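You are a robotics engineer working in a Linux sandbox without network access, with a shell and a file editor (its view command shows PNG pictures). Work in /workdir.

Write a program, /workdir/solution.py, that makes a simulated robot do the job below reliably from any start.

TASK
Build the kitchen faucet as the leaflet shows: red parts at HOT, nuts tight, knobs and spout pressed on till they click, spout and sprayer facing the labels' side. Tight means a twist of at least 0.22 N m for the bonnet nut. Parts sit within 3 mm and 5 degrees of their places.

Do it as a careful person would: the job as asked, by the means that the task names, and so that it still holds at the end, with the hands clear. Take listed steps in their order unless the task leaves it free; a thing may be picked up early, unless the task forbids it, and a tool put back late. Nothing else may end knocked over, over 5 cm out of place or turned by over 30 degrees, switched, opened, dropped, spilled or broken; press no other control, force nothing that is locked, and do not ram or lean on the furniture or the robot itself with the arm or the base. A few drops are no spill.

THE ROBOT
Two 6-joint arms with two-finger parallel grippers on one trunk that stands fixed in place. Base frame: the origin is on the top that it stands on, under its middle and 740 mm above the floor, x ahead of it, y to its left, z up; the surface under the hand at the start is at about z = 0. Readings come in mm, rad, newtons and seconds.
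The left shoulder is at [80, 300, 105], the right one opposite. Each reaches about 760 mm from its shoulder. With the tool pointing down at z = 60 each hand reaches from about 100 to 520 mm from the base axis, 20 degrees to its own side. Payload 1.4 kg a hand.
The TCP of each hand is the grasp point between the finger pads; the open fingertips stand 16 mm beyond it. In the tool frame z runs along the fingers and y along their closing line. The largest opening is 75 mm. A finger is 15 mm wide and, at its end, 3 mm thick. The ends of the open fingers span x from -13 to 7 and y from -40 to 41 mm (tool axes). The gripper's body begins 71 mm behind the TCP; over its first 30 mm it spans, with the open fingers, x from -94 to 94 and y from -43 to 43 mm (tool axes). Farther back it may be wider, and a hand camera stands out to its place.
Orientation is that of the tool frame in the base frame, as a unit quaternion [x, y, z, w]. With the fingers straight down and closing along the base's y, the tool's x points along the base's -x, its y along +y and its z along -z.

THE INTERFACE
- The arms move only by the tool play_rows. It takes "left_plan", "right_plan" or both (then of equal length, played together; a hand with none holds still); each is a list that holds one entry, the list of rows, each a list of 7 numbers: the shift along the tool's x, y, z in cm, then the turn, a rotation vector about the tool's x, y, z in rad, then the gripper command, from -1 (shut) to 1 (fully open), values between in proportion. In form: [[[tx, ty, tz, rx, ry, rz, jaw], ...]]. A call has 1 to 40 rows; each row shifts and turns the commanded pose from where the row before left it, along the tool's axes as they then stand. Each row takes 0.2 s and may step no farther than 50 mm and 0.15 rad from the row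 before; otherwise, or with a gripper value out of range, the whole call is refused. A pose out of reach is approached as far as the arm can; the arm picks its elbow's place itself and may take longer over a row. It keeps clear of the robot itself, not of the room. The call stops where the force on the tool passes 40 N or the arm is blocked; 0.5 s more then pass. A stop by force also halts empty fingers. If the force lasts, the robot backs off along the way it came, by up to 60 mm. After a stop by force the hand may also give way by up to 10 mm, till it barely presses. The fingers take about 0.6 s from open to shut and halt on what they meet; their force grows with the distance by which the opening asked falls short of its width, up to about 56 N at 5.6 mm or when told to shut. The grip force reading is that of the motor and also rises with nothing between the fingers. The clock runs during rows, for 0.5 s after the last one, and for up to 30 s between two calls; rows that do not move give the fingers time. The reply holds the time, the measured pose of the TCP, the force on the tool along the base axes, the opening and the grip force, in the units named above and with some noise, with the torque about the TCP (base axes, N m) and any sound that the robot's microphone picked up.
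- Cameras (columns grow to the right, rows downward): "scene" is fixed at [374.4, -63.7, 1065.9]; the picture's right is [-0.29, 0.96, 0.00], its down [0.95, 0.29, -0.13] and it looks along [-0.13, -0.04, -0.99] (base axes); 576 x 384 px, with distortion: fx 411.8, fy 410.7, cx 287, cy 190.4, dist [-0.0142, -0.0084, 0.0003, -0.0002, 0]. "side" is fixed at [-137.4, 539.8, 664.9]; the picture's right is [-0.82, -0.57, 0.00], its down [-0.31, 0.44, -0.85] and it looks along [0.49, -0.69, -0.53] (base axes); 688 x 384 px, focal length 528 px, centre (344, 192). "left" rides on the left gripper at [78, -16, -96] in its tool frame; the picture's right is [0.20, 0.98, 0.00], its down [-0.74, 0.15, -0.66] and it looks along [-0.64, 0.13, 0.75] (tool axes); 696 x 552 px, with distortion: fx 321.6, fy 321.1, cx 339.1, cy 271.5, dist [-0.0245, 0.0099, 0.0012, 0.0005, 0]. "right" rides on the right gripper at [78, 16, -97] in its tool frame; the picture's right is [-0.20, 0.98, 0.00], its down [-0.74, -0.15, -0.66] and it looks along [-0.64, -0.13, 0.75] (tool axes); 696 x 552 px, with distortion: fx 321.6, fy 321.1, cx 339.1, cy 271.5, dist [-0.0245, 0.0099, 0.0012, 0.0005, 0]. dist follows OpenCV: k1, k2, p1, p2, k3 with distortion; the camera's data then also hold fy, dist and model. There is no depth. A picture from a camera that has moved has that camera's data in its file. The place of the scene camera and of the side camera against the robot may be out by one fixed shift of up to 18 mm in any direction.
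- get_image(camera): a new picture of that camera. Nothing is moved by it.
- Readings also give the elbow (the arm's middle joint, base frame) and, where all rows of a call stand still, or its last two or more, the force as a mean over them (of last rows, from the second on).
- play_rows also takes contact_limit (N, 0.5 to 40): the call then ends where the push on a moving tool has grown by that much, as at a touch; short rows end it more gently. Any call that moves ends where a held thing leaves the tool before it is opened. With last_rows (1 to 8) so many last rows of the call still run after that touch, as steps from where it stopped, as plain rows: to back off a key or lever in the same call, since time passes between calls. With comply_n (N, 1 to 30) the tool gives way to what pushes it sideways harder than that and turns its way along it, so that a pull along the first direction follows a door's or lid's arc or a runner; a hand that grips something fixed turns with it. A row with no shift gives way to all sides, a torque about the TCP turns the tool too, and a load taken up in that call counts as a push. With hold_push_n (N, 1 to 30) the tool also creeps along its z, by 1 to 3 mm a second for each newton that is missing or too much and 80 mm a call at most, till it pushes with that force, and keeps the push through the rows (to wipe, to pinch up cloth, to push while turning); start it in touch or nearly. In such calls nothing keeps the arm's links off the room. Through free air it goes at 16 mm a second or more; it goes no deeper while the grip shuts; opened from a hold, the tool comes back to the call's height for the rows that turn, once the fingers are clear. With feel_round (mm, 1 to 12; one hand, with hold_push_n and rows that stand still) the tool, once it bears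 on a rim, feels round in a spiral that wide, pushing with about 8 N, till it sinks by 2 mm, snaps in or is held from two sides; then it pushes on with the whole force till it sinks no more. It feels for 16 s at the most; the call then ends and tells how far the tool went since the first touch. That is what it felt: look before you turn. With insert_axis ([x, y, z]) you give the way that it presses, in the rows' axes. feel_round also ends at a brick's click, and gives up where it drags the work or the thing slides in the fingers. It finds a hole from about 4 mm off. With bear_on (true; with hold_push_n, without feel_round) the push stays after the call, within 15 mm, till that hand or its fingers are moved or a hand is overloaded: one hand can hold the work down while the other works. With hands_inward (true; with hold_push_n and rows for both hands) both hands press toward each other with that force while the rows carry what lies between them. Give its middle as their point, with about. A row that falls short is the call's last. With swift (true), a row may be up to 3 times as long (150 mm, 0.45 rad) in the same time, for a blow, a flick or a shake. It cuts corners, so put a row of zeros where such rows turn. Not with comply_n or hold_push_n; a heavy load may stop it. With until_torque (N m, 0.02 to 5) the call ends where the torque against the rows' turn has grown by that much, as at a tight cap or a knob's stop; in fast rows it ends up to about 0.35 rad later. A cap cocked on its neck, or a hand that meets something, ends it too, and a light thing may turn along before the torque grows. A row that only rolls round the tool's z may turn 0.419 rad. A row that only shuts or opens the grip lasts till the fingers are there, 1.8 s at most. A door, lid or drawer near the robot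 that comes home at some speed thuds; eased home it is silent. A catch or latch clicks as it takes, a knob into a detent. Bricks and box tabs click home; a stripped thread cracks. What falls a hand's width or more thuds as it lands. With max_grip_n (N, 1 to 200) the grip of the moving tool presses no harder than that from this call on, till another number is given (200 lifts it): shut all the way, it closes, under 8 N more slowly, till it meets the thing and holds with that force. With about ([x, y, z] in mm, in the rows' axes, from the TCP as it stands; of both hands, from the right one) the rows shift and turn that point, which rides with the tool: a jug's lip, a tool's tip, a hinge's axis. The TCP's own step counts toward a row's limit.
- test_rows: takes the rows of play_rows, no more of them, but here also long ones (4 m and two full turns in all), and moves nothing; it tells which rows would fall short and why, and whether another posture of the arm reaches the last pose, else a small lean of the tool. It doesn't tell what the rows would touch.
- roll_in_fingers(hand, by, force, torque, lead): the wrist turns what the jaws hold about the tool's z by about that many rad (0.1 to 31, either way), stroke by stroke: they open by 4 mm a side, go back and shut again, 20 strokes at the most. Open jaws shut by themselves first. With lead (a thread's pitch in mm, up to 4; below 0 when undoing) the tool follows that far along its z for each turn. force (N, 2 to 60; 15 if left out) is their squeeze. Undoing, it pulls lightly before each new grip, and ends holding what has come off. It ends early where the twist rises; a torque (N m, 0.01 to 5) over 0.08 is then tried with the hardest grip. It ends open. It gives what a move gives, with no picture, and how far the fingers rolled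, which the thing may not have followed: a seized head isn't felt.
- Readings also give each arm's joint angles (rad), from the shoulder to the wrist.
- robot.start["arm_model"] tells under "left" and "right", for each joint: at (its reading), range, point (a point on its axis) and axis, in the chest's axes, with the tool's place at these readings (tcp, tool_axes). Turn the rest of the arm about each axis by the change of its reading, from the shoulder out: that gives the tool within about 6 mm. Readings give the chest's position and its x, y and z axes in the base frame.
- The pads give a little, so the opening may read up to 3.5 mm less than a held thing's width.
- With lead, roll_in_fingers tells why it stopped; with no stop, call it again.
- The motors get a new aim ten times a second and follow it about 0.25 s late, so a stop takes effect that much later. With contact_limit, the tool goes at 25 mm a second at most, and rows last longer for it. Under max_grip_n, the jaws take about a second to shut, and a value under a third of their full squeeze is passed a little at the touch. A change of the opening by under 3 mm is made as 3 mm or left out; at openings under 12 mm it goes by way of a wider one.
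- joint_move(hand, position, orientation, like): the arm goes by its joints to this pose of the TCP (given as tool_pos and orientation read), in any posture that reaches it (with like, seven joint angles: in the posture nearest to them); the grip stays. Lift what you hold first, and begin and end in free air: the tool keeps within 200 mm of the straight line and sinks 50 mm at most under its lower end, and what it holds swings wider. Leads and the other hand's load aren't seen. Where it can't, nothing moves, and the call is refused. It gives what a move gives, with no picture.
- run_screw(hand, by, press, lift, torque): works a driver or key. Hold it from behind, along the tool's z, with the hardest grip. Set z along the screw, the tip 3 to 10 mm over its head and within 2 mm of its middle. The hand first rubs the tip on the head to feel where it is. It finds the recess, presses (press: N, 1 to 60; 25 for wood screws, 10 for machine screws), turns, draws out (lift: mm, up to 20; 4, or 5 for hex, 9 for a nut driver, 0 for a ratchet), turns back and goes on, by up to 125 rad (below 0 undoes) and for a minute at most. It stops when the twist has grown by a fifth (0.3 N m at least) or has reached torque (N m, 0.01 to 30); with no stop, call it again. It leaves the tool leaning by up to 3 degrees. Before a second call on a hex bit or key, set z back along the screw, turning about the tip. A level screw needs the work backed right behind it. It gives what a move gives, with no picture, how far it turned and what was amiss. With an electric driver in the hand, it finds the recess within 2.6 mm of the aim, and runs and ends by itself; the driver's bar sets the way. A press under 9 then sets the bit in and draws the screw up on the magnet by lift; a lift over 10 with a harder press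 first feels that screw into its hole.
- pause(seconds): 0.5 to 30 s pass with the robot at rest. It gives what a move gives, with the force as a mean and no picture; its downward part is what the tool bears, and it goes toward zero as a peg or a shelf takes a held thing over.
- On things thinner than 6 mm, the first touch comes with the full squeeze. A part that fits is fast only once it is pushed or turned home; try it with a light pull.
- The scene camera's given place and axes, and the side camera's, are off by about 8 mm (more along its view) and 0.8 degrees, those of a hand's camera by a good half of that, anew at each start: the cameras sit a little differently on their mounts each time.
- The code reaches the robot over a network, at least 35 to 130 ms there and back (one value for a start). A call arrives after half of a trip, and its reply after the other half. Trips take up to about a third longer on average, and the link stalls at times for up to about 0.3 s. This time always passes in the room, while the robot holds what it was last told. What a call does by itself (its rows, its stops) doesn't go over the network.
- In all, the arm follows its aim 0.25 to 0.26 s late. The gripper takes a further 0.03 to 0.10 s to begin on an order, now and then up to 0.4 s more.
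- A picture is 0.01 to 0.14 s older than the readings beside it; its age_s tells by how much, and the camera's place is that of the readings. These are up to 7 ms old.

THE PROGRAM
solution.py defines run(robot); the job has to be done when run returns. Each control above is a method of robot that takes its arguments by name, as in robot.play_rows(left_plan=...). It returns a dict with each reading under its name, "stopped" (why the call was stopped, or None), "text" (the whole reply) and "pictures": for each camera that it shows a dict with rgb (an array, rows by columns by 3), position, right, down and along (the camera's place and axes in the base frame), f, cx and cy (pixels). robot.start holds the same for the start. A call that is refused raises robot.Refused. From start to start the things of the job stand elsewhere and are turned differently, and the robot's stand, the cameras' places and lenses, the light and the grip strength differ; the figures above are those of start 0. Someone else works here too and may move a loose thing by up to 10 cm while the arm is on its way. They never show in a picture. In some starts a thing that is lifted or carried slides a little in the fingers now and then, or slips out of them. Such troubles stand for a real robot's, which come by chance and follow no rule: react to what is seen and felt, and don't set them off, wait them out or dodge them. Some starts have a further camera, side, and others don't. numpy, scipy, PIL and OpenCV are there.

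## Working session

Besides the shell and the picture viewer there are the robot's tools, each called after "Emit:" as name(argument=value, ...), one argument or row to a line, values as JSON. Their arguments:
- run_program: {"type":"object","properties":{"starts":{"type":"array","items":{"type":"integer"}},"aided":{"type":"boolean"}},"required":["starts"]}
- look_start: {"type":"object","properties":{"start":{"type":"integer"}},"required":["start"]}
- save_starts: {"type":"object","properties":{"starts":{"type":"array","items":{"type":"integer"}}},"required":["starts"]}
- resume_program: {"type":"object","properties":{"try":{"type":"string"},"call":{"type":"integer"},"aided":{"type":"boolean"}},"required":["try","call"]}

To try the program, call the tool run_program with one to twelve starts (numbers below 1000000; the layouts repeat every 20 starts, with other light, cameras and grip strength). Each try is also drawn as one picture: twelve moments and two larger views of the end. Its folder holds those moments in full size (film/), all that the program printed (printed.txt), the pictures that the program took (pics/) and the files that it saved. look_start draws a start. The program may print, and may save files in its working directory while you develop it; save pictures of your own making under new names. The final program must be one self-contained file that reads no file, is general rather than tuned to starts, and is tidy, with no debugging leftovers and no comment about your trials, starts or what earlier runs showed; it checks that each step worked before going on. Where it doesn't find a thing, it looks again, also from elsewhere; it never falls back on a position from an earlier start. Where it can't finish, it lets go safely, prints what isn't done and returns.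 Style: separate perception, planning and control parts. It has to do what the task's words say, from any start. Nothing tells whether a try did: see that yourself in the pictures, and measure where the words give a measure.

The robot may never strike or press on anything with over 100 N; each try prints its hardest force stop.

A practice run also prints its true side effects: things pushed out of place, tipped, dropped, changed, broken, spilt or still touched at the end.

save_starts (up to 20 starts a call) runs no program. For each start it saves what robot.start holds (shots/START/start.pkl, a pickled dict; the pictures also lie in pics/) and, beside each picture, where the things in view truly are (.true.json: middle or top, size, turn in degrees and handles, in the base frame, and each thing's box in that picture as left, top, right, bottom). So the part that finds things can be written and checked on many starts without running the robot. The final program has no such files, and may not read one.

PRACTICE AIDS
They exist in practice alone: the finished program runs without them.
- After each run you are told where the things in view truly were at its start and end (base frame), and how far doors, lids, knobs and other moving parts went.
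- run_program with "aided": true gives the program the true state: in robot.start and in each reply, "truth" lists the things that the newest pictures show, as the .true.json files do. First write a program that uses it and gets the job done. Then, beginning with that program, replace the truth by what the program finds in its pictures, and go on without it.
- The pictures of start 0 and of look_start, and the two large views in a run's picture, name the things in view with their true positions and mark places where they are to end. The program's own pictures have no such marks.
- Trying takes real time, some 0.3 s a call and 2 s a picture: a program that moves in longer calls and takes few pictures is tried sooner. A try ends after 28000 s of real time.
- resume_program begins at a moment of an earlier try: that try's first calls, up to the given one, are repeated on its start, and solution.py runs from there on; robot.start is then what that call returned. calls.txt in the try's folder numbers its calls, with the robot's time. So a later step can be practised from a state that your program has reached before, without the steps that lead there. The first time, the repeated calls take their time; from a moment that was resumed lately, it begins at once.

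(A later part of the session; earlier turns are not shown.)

View /workdir/tmp/a.png

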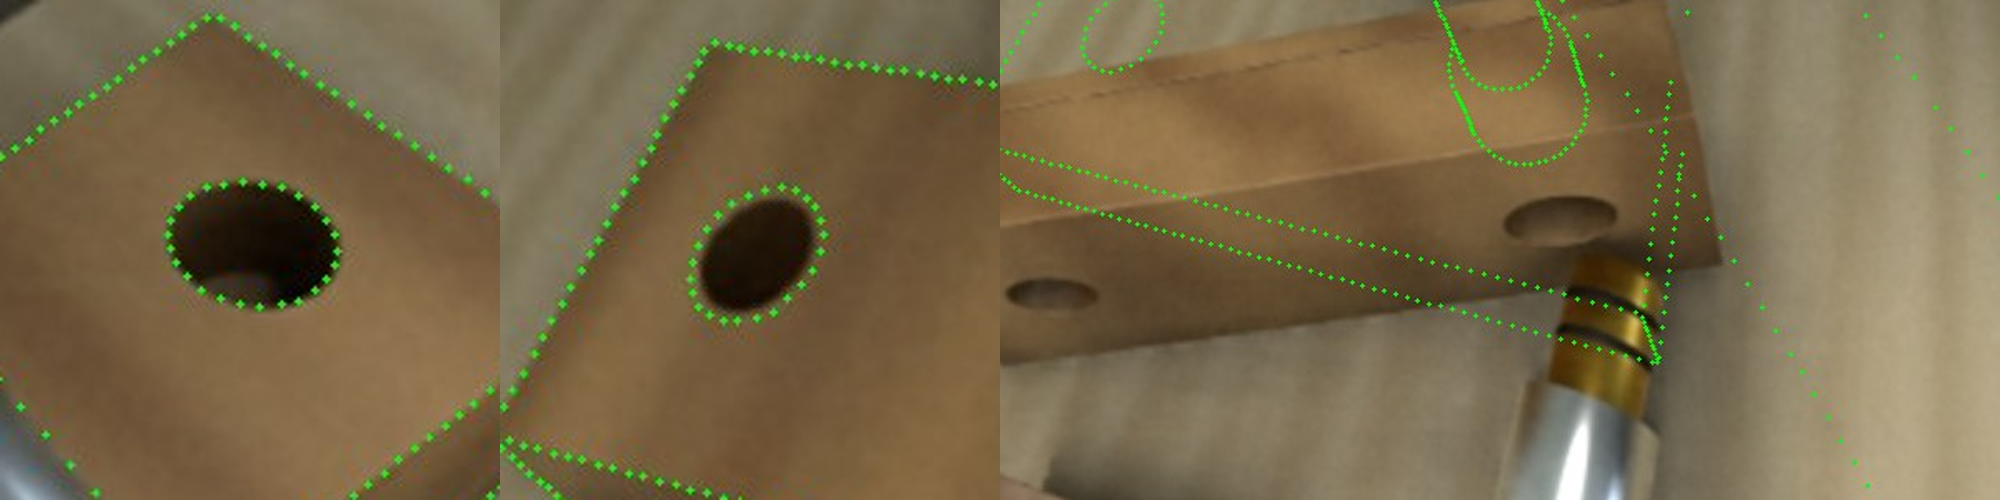

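```bash
cd /workdir && ./lg 038_start419 508 660 s t | cut -c1-190
```

```text
508 left spout ring [0.6 0.3 0.2 0.0]
508 STEP 12 seat spout
539 find spout 0.47 [306.4 -432.9 99.3] tilt 1 13s
542 see r spr .69 1.2/0.1
542 find spout 0.52 [306.2 -432.7 99.0] tilt 2 13s
544 see r 
544 find spout 0.53 [306.3 -432.6 99.2] tilt 1 15s
546 see r spr .66 0.7/0.8; spo .48 0.7/0.7; spo .59 7.1/0.1
550 see hol .82 1.0/0.0; spr .66 0.2/0.1; spo .45 7.8/0.5; spo .36 7.8/2.8
553 settled x3 [-0.3 0.0 -1.0] [0.1 0.2 -0.0]
554 felt [-0.5 -0.3 0.7] [-0.0 -0.2 0.1] F [-0.4, 0.3, -0.4]
554 reached spout right cost 1.0 pitch 22 head -115 lean 20 [-2.6 0.0 136.3] goal None miss [-0.5 -0.3 0.7]
555 gap 18.2 49.6
559 see spo .56 1.5/0.5; spo .60 1.2/0.4; spo .60 1.2/0.4; hol .23 0.0/0.0; spr .30 0.0/0.0
559 drawn True holder [0.0 -0.0 0.0 0.0 0.0 0.0] [-0.7, 1.0, -3.7]
561 see spo .25 1.4/0.7; spo .38 9.1/1.1; spo .27 4.4/2.3; spo .24 0.0/0.0; spo .23 0.0/0.0; spo .45 34.4/12.7; spo .63 6.6/2.8; spo .39 0.0/0.0; spo .24 0.0/0.0; spo .23 0.0
567 settled x4 [20.8 7.1 -0.9] [1.3 -4.6 0.1]
568 see spo .64 0.5/0.2; spo .64 0.6/0.3; pla .43 0.0/0.0; kno .57 0.6/0.1; rin .57 0.3/0.1; kno .81 0.2/0.0
572 settled x4 [22.9 8.3 0.3] [1.7 -5.4 0.4]
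573 see spo .60 0.1/0.0; spo .60 0.1/0.1; spo .60 0.1/0.1; pla .50 0.0/0.0; kno .61 0.4/0.1; rin .62 0.0/0.0; kno .82 0.0/0.0
577 settled x4 [22.5 6.7 1.4] [1.7 -5.3 -0.2]
578 !! seat spout: the spout does not go into its place
581 see spo .55 8.1/3.5; spo .57 8.4/3.7; spo .46 8.3/3.5; hol .38 0.0/0.0
584 see spo .60 0.2/0.2; spo .61 0.2/0.2; spo .61 0.2/0.2; hol .48 1.3/0.4
586 settled x2 [0.5 0.1 -0.6] [0.0 0.0 0.1]
587 see spo .65 0.2/0.1; spo .65 0.2/0.1; hol .47 0.6/0.4
590 settled x3 [1.0 -0.0 0.7] [0.1 -0.1 0.2]
591 >> row 3 (right): touch
593 felt [-1.5 0.8 2.9] [0.0 -0.1 0.1] F [-0.5, -0.7, 4.4]
594 see spo .58 0.2/0.1; spo .58 0.2/0.1; spo .58 0.2/0.1; hol .62 1.6/0.1
594 entered spout [-0.0 0.1 1.2] -> [-0.0 0.1 1.1]
594 down spout [279.0 -488.1 6.3] tilt 0 is 0 pitch 7
599 see hol .69 0.3/0.1; spo .40 2.9/0.7; spo .45 0.8/1.3
603 see spo .33 0.2/0.4; spo .38 0.6/0.3
603 !! seat spout: the spout is not where it was
640 find spout 0.47 [232.7 -448.0 98.6] tilt 2 11s
643 see r spr .53 1.4/0.1
643 find spout 0.44 [232.6 -448.3 98.0] tilt 2 12s
645 see r spr .53 0.8/0.1
645 find spout 0.46 [232.7 -448.4 97.9] tilt 2 13s
647 see spo .41 2.3/0.3; spo .40 6.1/3.5
651 see spo .69 2.2/0.4; spo .71 2.3/0.5
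652 settled x1 [0.1 0.1 1.1] [-0.2 -0.0 -0.2]
653 felt [0.5 0.3 -1.0] [0.2 0.1 -0.1] F [1.0, 0.5, 0.9]
653 reached spout right cost 0.4 pitch 32 head -39 lean 30 [-2.9 0.0 136.1] goal None miss [0.5 0.3 -1.0]
654 gap 18.2 50.1
658 see spo .56 2.4/1.0; spo .57 2.4/1.0; spo .38 14.9/5.2
658 drawn True holder [1.0 -2.1 -0.3 -1.4 2.6 -0.6] [-1.2, 1.7, -2.3]
660 see spo .57 0.1/0.1; spo .57 0.3/0.2; spo .57 0.3/0.2; pla .31 0.0/0.0; kno .05 0.0/0.0; rin .65 1.6/0.2; kno .83 0.3/0.1
```

```bash
cd /workdir && grep -n '!!' runs/038_start41[1468]/log.txt | cut -c1-150; n=$(grep '!!' runs/038_start411/log.txt | head -1| sed -E 's/\[([0-9]+).*/\1/'); ./lg 038_start411 $((n-12)) $((n+2)) s t
```

```text
runs/038_start411/log.txt:250:[352 693s] !! seat red knob: the fingers met something at the red knob
runs/038_start414/log.txt:119:[166 324s] !! seat blue cartridge: the blue cartridge is not where it was
runs/038_start414/log.txt:257:[311 647s] !! seat blue cartridge: a pose is out of reach
runs/038_start414/log.txt:556:[686 1302s] !! seat spout: the spout can't be set down as it is held
runs/038_start414/log.txt:570:[703 1324s] !! seat spout: the spout is not where it was
runs/038_start414/log.txt:680:[870 1720s] !! seat spout: the spout is not where it was
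runs/038_start416/log.txt:101:[135 278s] !! seat bonnet nut: stopped in row 4 (left hand): the held thing left the tool; the commanded pose is now the
runs/038_start418/log.txt:152:[215 450s] !! seat bonnet nut: the bonnet nut is not where it was
340 see l nut .89 1.0/0.1; pla .79 0.7/0.1; kno .52 0.7/0.0; kno .86 0.5/0.0; kno .86 0.4/0.0
344 settled x2 [0.2 0.4 -1.1] [0.3 0.2 0.0]
345 see l pla .81 2.0/0.3; kno .56 0.1/0.0; kno .46 1.1/0.0; kno .52 37.2/0.1
349 settled x4 [10.7 1.4 4.6] [-0.1 -2.5 0.3]
350 >> row 2 (left): touch
351 >> row 4 (left): touch
352 >> row 4 (left): touch
352 felt [14.0 1.4 24.1] [-0.4 -4.5 0.4] F [0.1, 0.1, -0.3]
352 !! seat red knob: the fingers met something at the red knob
```

```bash
cd /workdir && ./crop 4 0.36 0 0 1392 1104 038_start419 546 550 559 561 568 581 599 603 038_start411 340 345; ./lg 038_start419 560 567 s t r w | cut -c1-600; ./lg 038_start411 333 390 s t r | cut -c1-150 | tail -22
```

```text
561 see spo .25 1.4/0.7; spo .38 9.1/1.1; spo .27 4.4/2.3; spo .24 0.0/0.0; spo .23 0.0/0.0; spo .45 34.4/12.7; spo .63 6.6/2.8; spo .39 0.0/0.0; spo .24 0.0/0.0; spo .23 0.0/0.0; spo .22 0.0/0.0; spo .37 0.0/0.0; pla .31 0.0/0.0; kno .59 1.0/0.1; rin .61 0.2/0.1; kno .76 0.7/0.0
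567 settled x4 [20.8 7.1 -0.9] [1.3 -4.6 0.1]
337 see bod .76 0.5/0.1; car .92 0.2/0.1; spo .90 0.3/0.0; nut .90 0.3/0.3; nut .88 0.6/1.2
338 left bonnet nut [0.2 0.1 0.2 0.0]
338 STEP 7 seat red knob
338 tight l [4, 15, 30] spout@2
340 see l nut .89 1.0/0.1; pla .79 0.7/0.1; kno .52 0.7/0.0; kno .86 0.5/0.0; kno .86 0.4/0.0
340 route l [21]
344 settled x2 [0.2 0.4 -1.1] [0.3 0.2 0.0]
345 see l pla .81 2.0/0.3; kno .56 0.1/0.0; kno .46 1.1/0.0; kno .52 37.2/0.1
349 settled x4 [10.7 1.4 4.6] [-0.1 -2.5 0.3]
350 >> row 2 (left): touch
351 >> row 4 (left): touch
352 >> row 4 (left): touch
352 felt [14.0 1.4 24.1] [-0.4 -4.5 0.4] F [0.1, 0.1, -0.3]
352 !! seat red knob: the fingers met something at the red knob
356 route l [36]
370 route r [40]
388 find red knob 0.77 [445.1 -24.4 17.6] tilt 0 9s
388 route r [40, 38]
```

View /workdir/tmp/a.png

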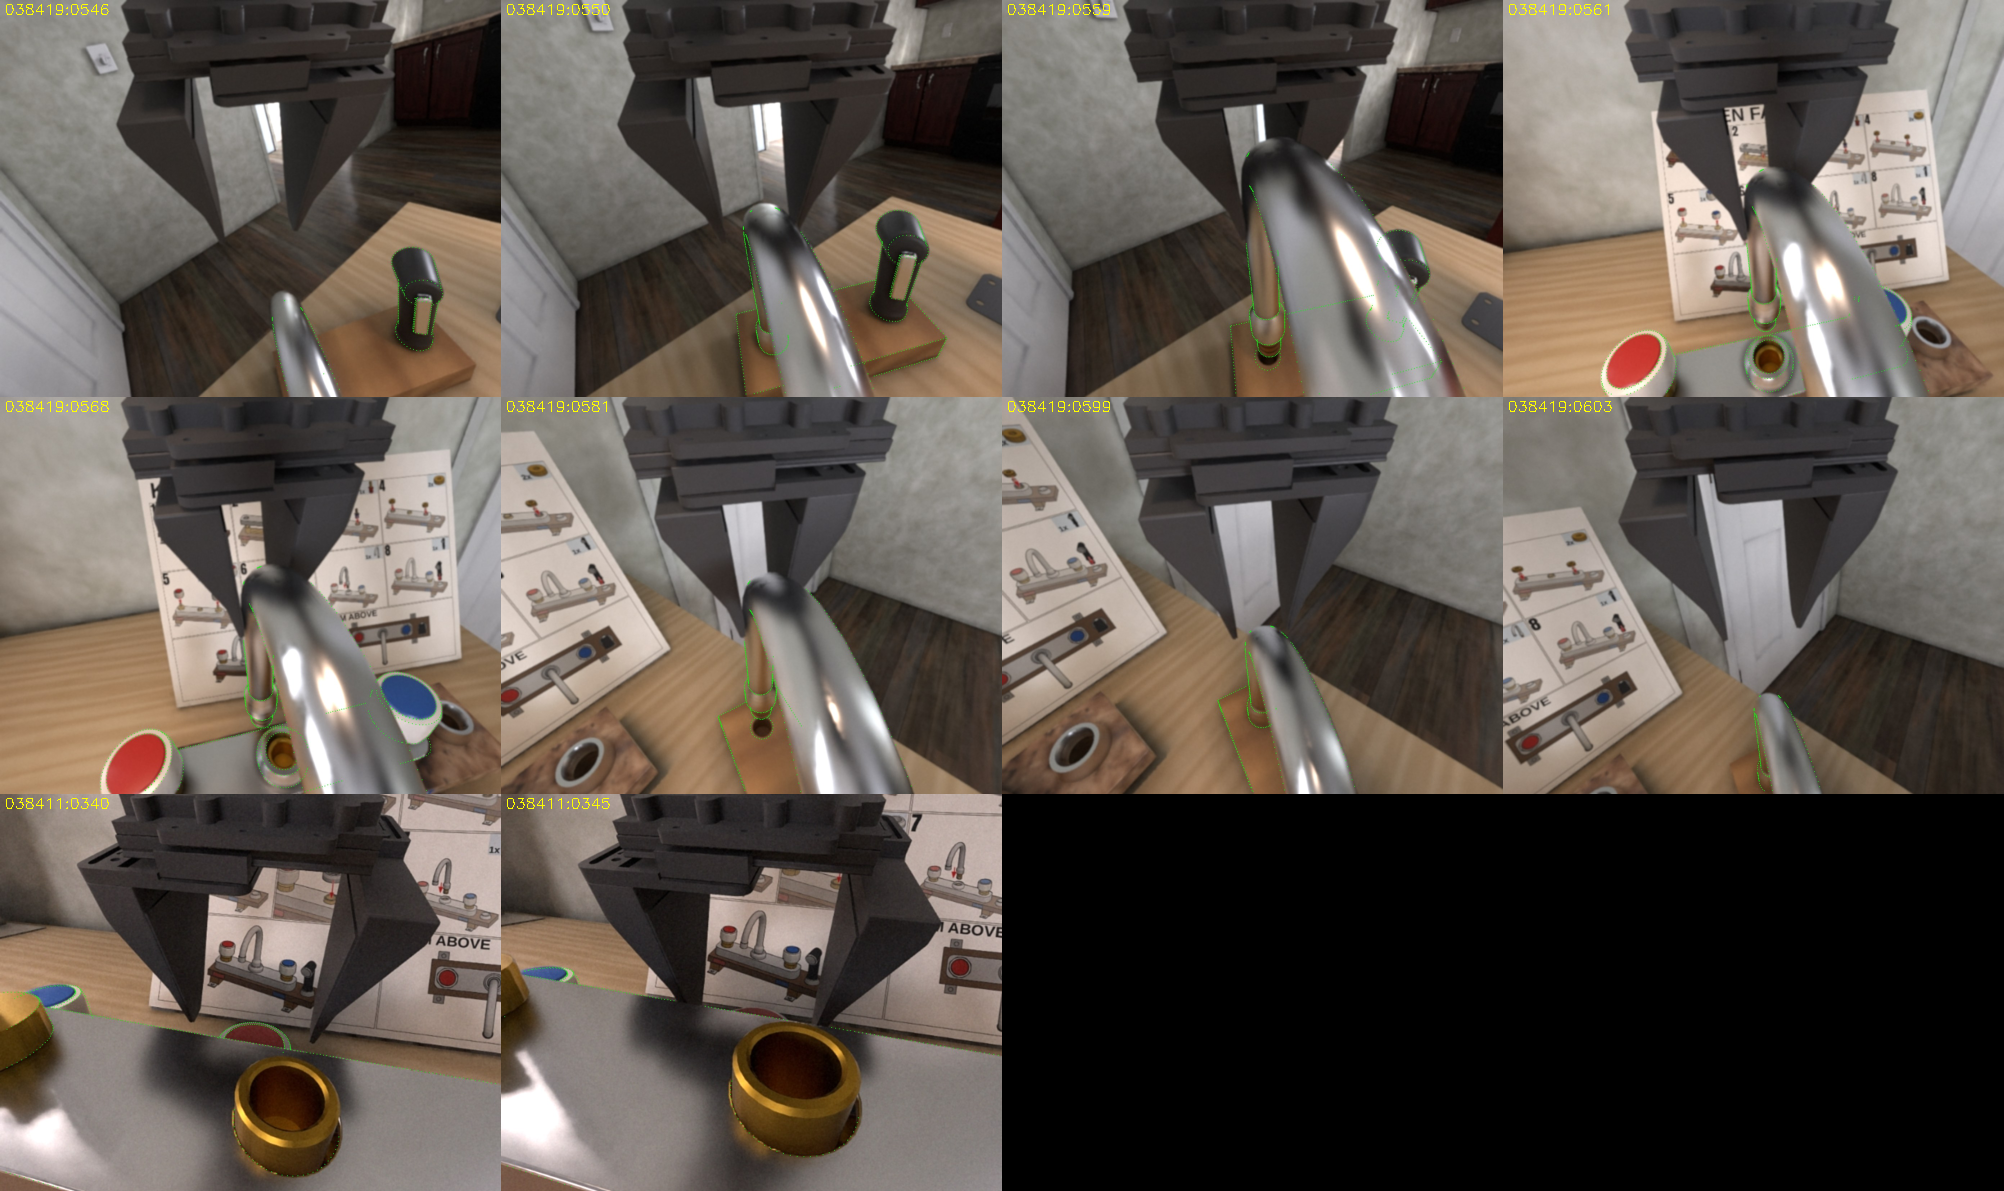

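```bash
cd /workdir && grep -E "^\[(340|345) " runs/038_start411/log.txt | cut -c1-300; ./lg 038_start414 140 330 s | cut -c1-170 | head -90
```

```text
[340 675s]    see l bonnet nut 0.89/0.3 1.0mm 0.1d; deck plate 0.79/0.2 0.7mm 0.1d; blue knob 0.52/0.5 0.7mm 0.0d; red knob 0.86/0.3 0.5mm 0.0d; red knob 0.86/0.3 0.4mm 0.0d
[340 675s]   route l [21]
[345 682s]    see l deck plate 0.81/0.2 2.0mm 0.3d; blue knob 0.56/0.3 0.1mm 0.0d; red knob 0.46/0.2 1.1mm 0.0d; red knob 0.52/0.2 37.2mm 0.1d
145 see l car .75 0.1/0.3; car .76 0.3/0.6; pla .83 0.3/0.0; hol .89 0.3/0.1; spo .83 0.2/0.1
149 >> row 4 (left): touch
151 felt [10.5 -14.7 17.7] [-5.1 -3.1 0.3] F [0.1, -1.6, 4.4]
152 see l car .75 0.1/0.2; car .76 0.6/0.4; pla .79 1.4/0.2; hol .68 1.2/0.1; spo .84 0.3/0.2
152 entered blue cartridge [13.7 -19.0 18.1] -> [-1.1 -5.7 21.0]
153 stroke 18 rows -> True turned -2.5 F [-1.8, 2.5, 2.4] T [-0.07, -0.03, -0.03] gap 10.7
155 felt [6.6 -13.0 10.7] [-4.0 -2.3 -0.0] F [1.0, -2.7, -1.3]
156 see l car .42 0.3/0.2; car .65 7.1/4.7; pla .72 1.1/0.3; spo .74 1.9/0.5
156 entered blue cartridge [14.5 -21.5 9.4] -> [-2.0 -4.6 10.8]
157 stroke 26 rows -> True turned -6.3 F [-0.4, 0.9, 2.0] T [-0.05, -0.04, -0.01] gap 10.7
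160 felt [1.9 -3.4 1.1] [-1.2 -0.7 0.0] F [0.4, -1.2, -1.5]
161 see l car .00 0.0/0.0; car .00 0.0/0.0; car .00 0.0/0.0; car .60 8.9/7.1; car .33 0.0/0.0; car .39 0.0/0.0; car .64 3.7/2.5; car .00 0.0/0.0; car .32 0.0/0.0; car .11
161 entered blue cartridge [4.0 -3.4 -1.8] -> [0.3 -0.2 -0.3]
161 down blue cartridge [377.8 -197.4 52.7] tilt 0 is 3 pitch 57
166 see spo .75 2.0/0.6; car .32 3.6/1.4; car .26 12.1/1.7
166 !! seat blue cartridge: the blue cartridge is not where it was
201 find blue cartridge 0.49 [506.6 -309.5 9.8] tilt 90 7s
204 see hol .86 1.0/0.3; spo .67 0.8/0.9
204 find blue cartridge 0.55 [507.6 -310.4 9.8] tilt 90 8s
206 see bod .62 0.5/0.1; pla .52 0.4/0.1
206 find blue cartridge 0.52 [507.4 -311.4 9.7] tilt 90 8s
206 plan blue cartridge -> body right 5.4 0s
206 plan blue cartridge -> table right 4.8 6s
206 plan blue cartridge -> body right 5.4 0s
208 see hol .77 2.2/0.2; spo .69 1.0/0.1; car .64 0.7/0.4; car .64 0.7/0.5
208 plan blue cartridge -> body right 5.3 0s
211 see hol .78 0.5/0.1; spo .73 0.2/0.1; car .62 0.5/0.1; car .63 0.5/0.1
213 felt [-1.9 1.2 0.3] [0.2 0.3 0.1] F [-2.7, 0.8, 1.7]
213 reached blue cartridge right cost 5.3 pitch 36 head -94 lean 54 [-10.3 0.0 54.1] goal None miss [-1.9 1.2 0.3]
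214 gap 10.7 59.0
216 see r car .59 0.8/0.9; car .61 0.8/1.2; car .61 0.6/1.3; bod .81 2.6/0.2; hol .76 0.8/0.1; spo .72 0.4/0.1
218 see r car .64 0.4/0.2; car .66 1.3/0.4; spo .63 2.0/0.8
221 see r car .65 0.1/0.1; car .66 0.9/0.2; spo .65 0.2/0.1
225 see r car .64 0.1/0.1; car .67 0.6/0.2; spo .65 0.2/0.1
227 >> row 3 (right): touch
228 >> row 4 (right): touch
229 felt [1.6 -0.0 6.1] [0.0 -0.8 -0.1] F [-3.8, -0.4, 4.9]
230 see r car .68 0.2/0.4; car .72 0.5/0.8; pla .64 1.3/0.2; spo .73 0.2/0.1
230 entered blue cartridge [2.6 0.0 4.7] -> [0.3 0.2 4.9]
231 stroke 18 rows -> True turned -0.3 F [1.7, 1.6, 5.0] T [-0.04, -0.02, -0.03] gap 10.4
233 >> row 1 (right): touch
233 felt [0.7 -0.6 6.7] [-0.0 -0.8 -0.4] F [-1.1, -0.2, -0.5]
234 see r car .70 0.2/0.6; car .71 0.2/1.5; pla .67 0.6/0.1; spo .71 0.1/0.0
234 entered blue cartridge [1.3 -0.2 4.9] -> [0.2 -0.1 5.0]
235 stroke 26 rows -> True turned 0.3 F [3.8, 2.5, 2.1] T [-0.04, -0.11, -0.09] gap 10.4
237 felt [-0.3 -0.2 6.7] [0.1 -0.5 0.2] F [-2.9, -0.2, 5.6]
238 see r car .66 0.1/0.4; car .66 0.7/0.9; pla .63 0.5/0.1; spo .70 0.1/0.0
238 entered blue cartridge [0.5 -0.1 4.9] -> [0.1 -0.0 4.9]
239 stroke 34 rows -> True turned -0.4 F [2.8, 2.1, 2.1] T [-0.03, -0.09, -0.03] gap 10.4
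240 >> row 1 (right): touch
241 felt [-0.4 -0.4 7.1] [-0.2 0.3 0.0] F [-1.1, 0.3, 2.0]
242 see r car .58 0.3/0.2; car .66 2.3/0.8; pla .61 0.7/0.1; spo .70 0.2/0.1
242 entered blue cartridge [1.5 -0.3 4.8] -> [0.1 -0.1 4.9]
247 see r car .65 0.2/0.2; car .65 0.2/0.4; spo .64 0.5/0.1
249 >> row 5 (right): touch
250 >> row 1 (right): touch
250 felt [0.1 0.6 6.9] [0.0 -0.4 -0.1] F [-0.7, -0.4, -1.2]
251 see r car .66 0.2/0.4; car .64 0.2/0.9; pla .69 0.8/0.1; spo .69 0.5/0.0
251 entered blue cartridge [0.7 0.1 4.8] -> [0.1 0.1 4.8]
252 stroke 18 rows -> True turned -0.1 F [2.3, 0.8, 4.1] T [-0.01, -0.03, -0.02] gap 10.4
253 >> row 1 (right): touch
254 felt [-0.3 -0.5 7.0] [-0.1 -0.6 -0.1] F [0.6, -0.2, 0.2]
255 see r car .68 0.4/0.7; car .70 1.4/1.6; pla .60 0.8/0.1; spo .68 0.2/0.0
255 entered blue cartridge [0.5 -0.1 5.1] -> [0.1 -0.0 5.1]
256 stroke 26 rows -> True turned 0.1 F [4.7, 0.4, -1.3] T [0.05, -0.2, 0.0] gap 10.4
258 felt [-0.1 -0.7 6.8] [0.2 -0.5 -0.1] F [-2.7, 0.1, 4.5]
259 see r car .63 0.2/0.2; car .66 1.1/0.8; pla .65 0.8/0.1; spo .71 0.3/0.0
259 entered blue cartridge [0.5 0.0 4.9] -> [0.1 0.0 4.9]
260 stroke 34 rows -> True turned -0.2 F [3.6, 1.4, 0.1] T [0.01, -0.14, -0.02] gap 10.4
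262 >> row 1 (right): touch
262 felt [-0.3 0.0 7.1] [0.2 -0.8 0.2] F [-1.0, -0.7, -0.4]
263 see r car .66 0.1/0.1; car .77 4.8/6.7; pla .64 0.1/0.0; spo .69 0.3/0.2
263 entered blue cartridge [-4.5 0.5 4.8] -> [-0.5 0.1 4.5]
268 see r car .67 0.3/0.4; car .71 0.6/1.6; spo .65 0.4/0.1
269 >> row 3 (right): touch
270 >> row 2 (right): touch
270 felt [-0.3 -0.7 25.0] [-0.0 -0.7 -0.1] F [-0.8, -0.5, -0.8]
271 see r car .71 0.8/0.8; car .83 4.4/3.4; pla .83 0.7/0.1; spo .66 0.5/0.1
271 RIM blue cartridge [-2.5 -0.3 23.2] -> [-2.8 -0.2 23.4]
277 see r car .75 0.2/0.3; car .76 0.1/0.1; spo .66 0.9/0.1
278 >> row 5 (right): touch
279 >> row 2 (right): touch
279 felt [0.5 -0.6 9.1] [0.0 -0.2 0.0] F [-1.2, 0.7, -0.2]
280 see r car .85 0.1/0.1; car .91 0.7/0.9; pla .68 1.1/0.2; spo .70 0.5/0.1
280 entered blue cartridge [-1.9 0.4 7.1] -> [-0.2 0.2 7.2]
281 stroke 18 rows -> True turned -0.3 F [0.8, 2.1, 4.4] T [-0.05, -0.08, 0.01] gap 10.4
282 >> row 1 (right): touch
283 felt [0.5 1.2 6.6] [0.4 -1.2 0.1] F [-0.7, -0.4, -0.3]
284 see r car .72 0.3/0.4; car .90 2.2/1.6; bod .37 0.0/0.0; pla .67 0.5/0.1; spo .66 0.8/0.2
284 entered blue cartridge [-0.4 0.8 4.8] -> [-0.0 0.5 4.8]
```

```bash
cd /workdir && ./lg 038_start414 112 150 s t | cut -c1-170; ./lg 038_start414 284 365 | cut -c1-150; ./crop 4 0.7 400 480 1100 1104 038_start414 135 145 152 166 216 225 238 284
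```

```text
115 see bod .71 3.8/0.4; pla .73 0.1/0.1; kno .61 0.6/0.1; kno .65 0.8/0.4; car .73 1.2/0.6; car .77 0.8/2.7
118 settled x1 [-0.1 1.2 -1.1] [0.1 -0.0 -0.0]
119 see bod .73 1.2/0.1; pla .66 0.1/0.0; kno .61 0.4/0.2; kno .50 0.9/0.3; car .70 1.2/0.2; car .73 0.8/1.6
120 felt [-1.2 0.6 1.1] [0.2 -0.2 0.0] F [0.5, 0.6, 0.3]
120 reached blue cartridge left cost 2.1 pitch 46 head -97 lean 46 [-3.4 3.4 48.2] goal None miss [-1.2 0.6 1.1]
121 gap 10.7 58.9
123 see l car .64 1.7/1.3; car .65 2.9/1.0; bod .74 0.7/0.1; pla .60 0.1/0.0; kno .59 0.1/0.1; kno .45 0.3/0.6
125 see l car .71 0.2/0.2; car .75 1.1/0.8; spo .78 0.4/0.2
128 settled x1 [-1.2 -0.8 0.5] [-0.1 -0.1 -0.1]
129 see l car .75 0.2/0.4; car .78 0.6/0.8; pla .90 0.3/0.1; spo .82 0.4/0.0
132 settled x3 [-1.2 0.3 -2.4] [0.1 0.2 -0.2]
133 see l car .78 0.1/0.3; car .78 0.6/1.0; bod .75 0.3/0.0; pla .82 0.2/0.1; hol .94 1.1/0.1; spo .82 0.3/0.0
136 settled x3 [-0.1 -0.8 -1.2] [0.0 -0.1 0.1]
137 >> row 5 (left): touch
138 >> row 4 (left): touch
138 felt [-1.3 2.9 26.7] [-0.7 -0.6 0.2] F [-0.8, 1.1, -0.7]
139 see l car .79 0.2/0.5; car .78 0.2/1.1; bod .77 1.0/0.2; pla .77 0.0/0.0; hol .92 0.3/0.1; spo .83 0.0/0.1
139 RIM blue cartridge [-1.9 2.1 25.2] -> [-2.0 2.1 25.2]
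144 settled x4 [-0.5 0.4 -1.0] [0.1 0.2 -0.3]
145 see l car .75 0.1/0.3; car .76 0.3/0.6; pla .83 0.3/0.0; hol .89 0.3/0.1; spo .83 0.2/0.1
148 settled x3 [0.4 0.9 -3.9] [0.4 0.1 0.1]
149 >> row 4 (left): touch
284 entered blue cartridge [-0.4 0.8 4.8] -> [-0.0 0.5 4.8]
285 stroke 26 rows -> True turned -0.9 F [6.7, 2.0, -0.4] T [0.01, -0.21, -0.02] gap 10.4
287 felt [-0.1 -0.6 6.3] [0.1 -1.1 -0.2] F [-5.5, -1.3, 3.8]
288 entered blue cartridge [0.4 -0.5 4.6] -> [0.0 -0.3 4.5]
289 stroke 34 rows -> True turned 0.3 F [6.7, 2.5, 0.2] T [-0.01, -0.13, -0.01] gap 10.4
291 felt [1.2 -0.0 6.4] [0.0 -1.1 -0.2] F [-5.9, -1.9, 5.4]
292 entered blue cartridge [1.8 -0.4 4.6] -> [0.3 -0.2 4.5]
298 >> row 4 (right): touch
299 >> row 3 (right): touch
299 felt [2.5 -1.7 24.9] [0.1 -1.7 -0.8] F [0.4, 0.7, -0.2]
300 RIM blue cartridge [-1.1 -0.3 23.5] -> [-0.4 -0.4 23.8]
308 >> row 4 (right): touch
310 felt [1.8 1.0 6.2] [0.9 -1.2 0.0] F [-5.2, -0.7, 2.3]
311 entered blue cartridge [-0.0 -0.6 4.6] -> [-0.0 -0.3 4.6]
311 !! seat blue cartridge: a pose is out of reach
312 tight r [-2, 18, 30, 40] body@1
318 felt [-0.1 -3.1 2.9] [-0.6 -0.4 0.1] F [-2.5, 0.3, 4.2]
318 down blue cartridge [258.8 -178.8 9.8] tilt 90 is 91 pitch 21
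323 plan blue cartridge -> body right 3.0 0s
323 plan blue cartridge -> body right 3.0 0s
325 plan blue cartridge -> body right 2.9 0s
331 felt [-0.5 -0.8 0.1] [-0.1 0.1 0.0] F [-0.5, 0.1, 0.4]
331 reached blue cartridge right cost 2.9 pitch 36 head 135 lean 54 [10.3 -0.0 54.1] goal None miss [-0.5 -0.8 0.1]
332 gap 10.4 58.9
342 >> row 5 (right): touch
343 >> row 1 (right): touch
343 felt [0.5 1.0 5.3] [0.1 -0.5 0.1] F [-1.0, 0.0, -0.5]
344 entered blue cartridge [0.9 0.2 3.2] -> [0.1 -0.1 3.3]
345 stroke 18 rows -> True turned -0.4 F [-0.5, 1.0, 3.2] T [0.02, -0.05, -0.03] gap 10.4
346 felt [-0.2 -0.7 2.2] [-0.2 0.1 -0.3] F [-0.5, 0.1, 3.1]
347 entered blue cartridge [-0.3 -0.5 0.2] -> [-0.0 -0.2 0.2]
347 down blue cartridge [378.0 -196.7 52.8] tilt 0 is 0 pitch 55
353 left blue cartridge [1.2 -0.2 0.2 0.5]
353 STEP 3 seat bonnet nut
359 felt [0.3 -1.0 1.3] [0.2 0.3 0.0] F [0.2, 0.1, 0.7]
359 reached bonnet nut right cost 1.3 pitch 10 head -15 lean 10 [-2.0 0.5 19.5] goal None miss [0.3 -1.0 1.3]
360 gap 33.9 58.9
```

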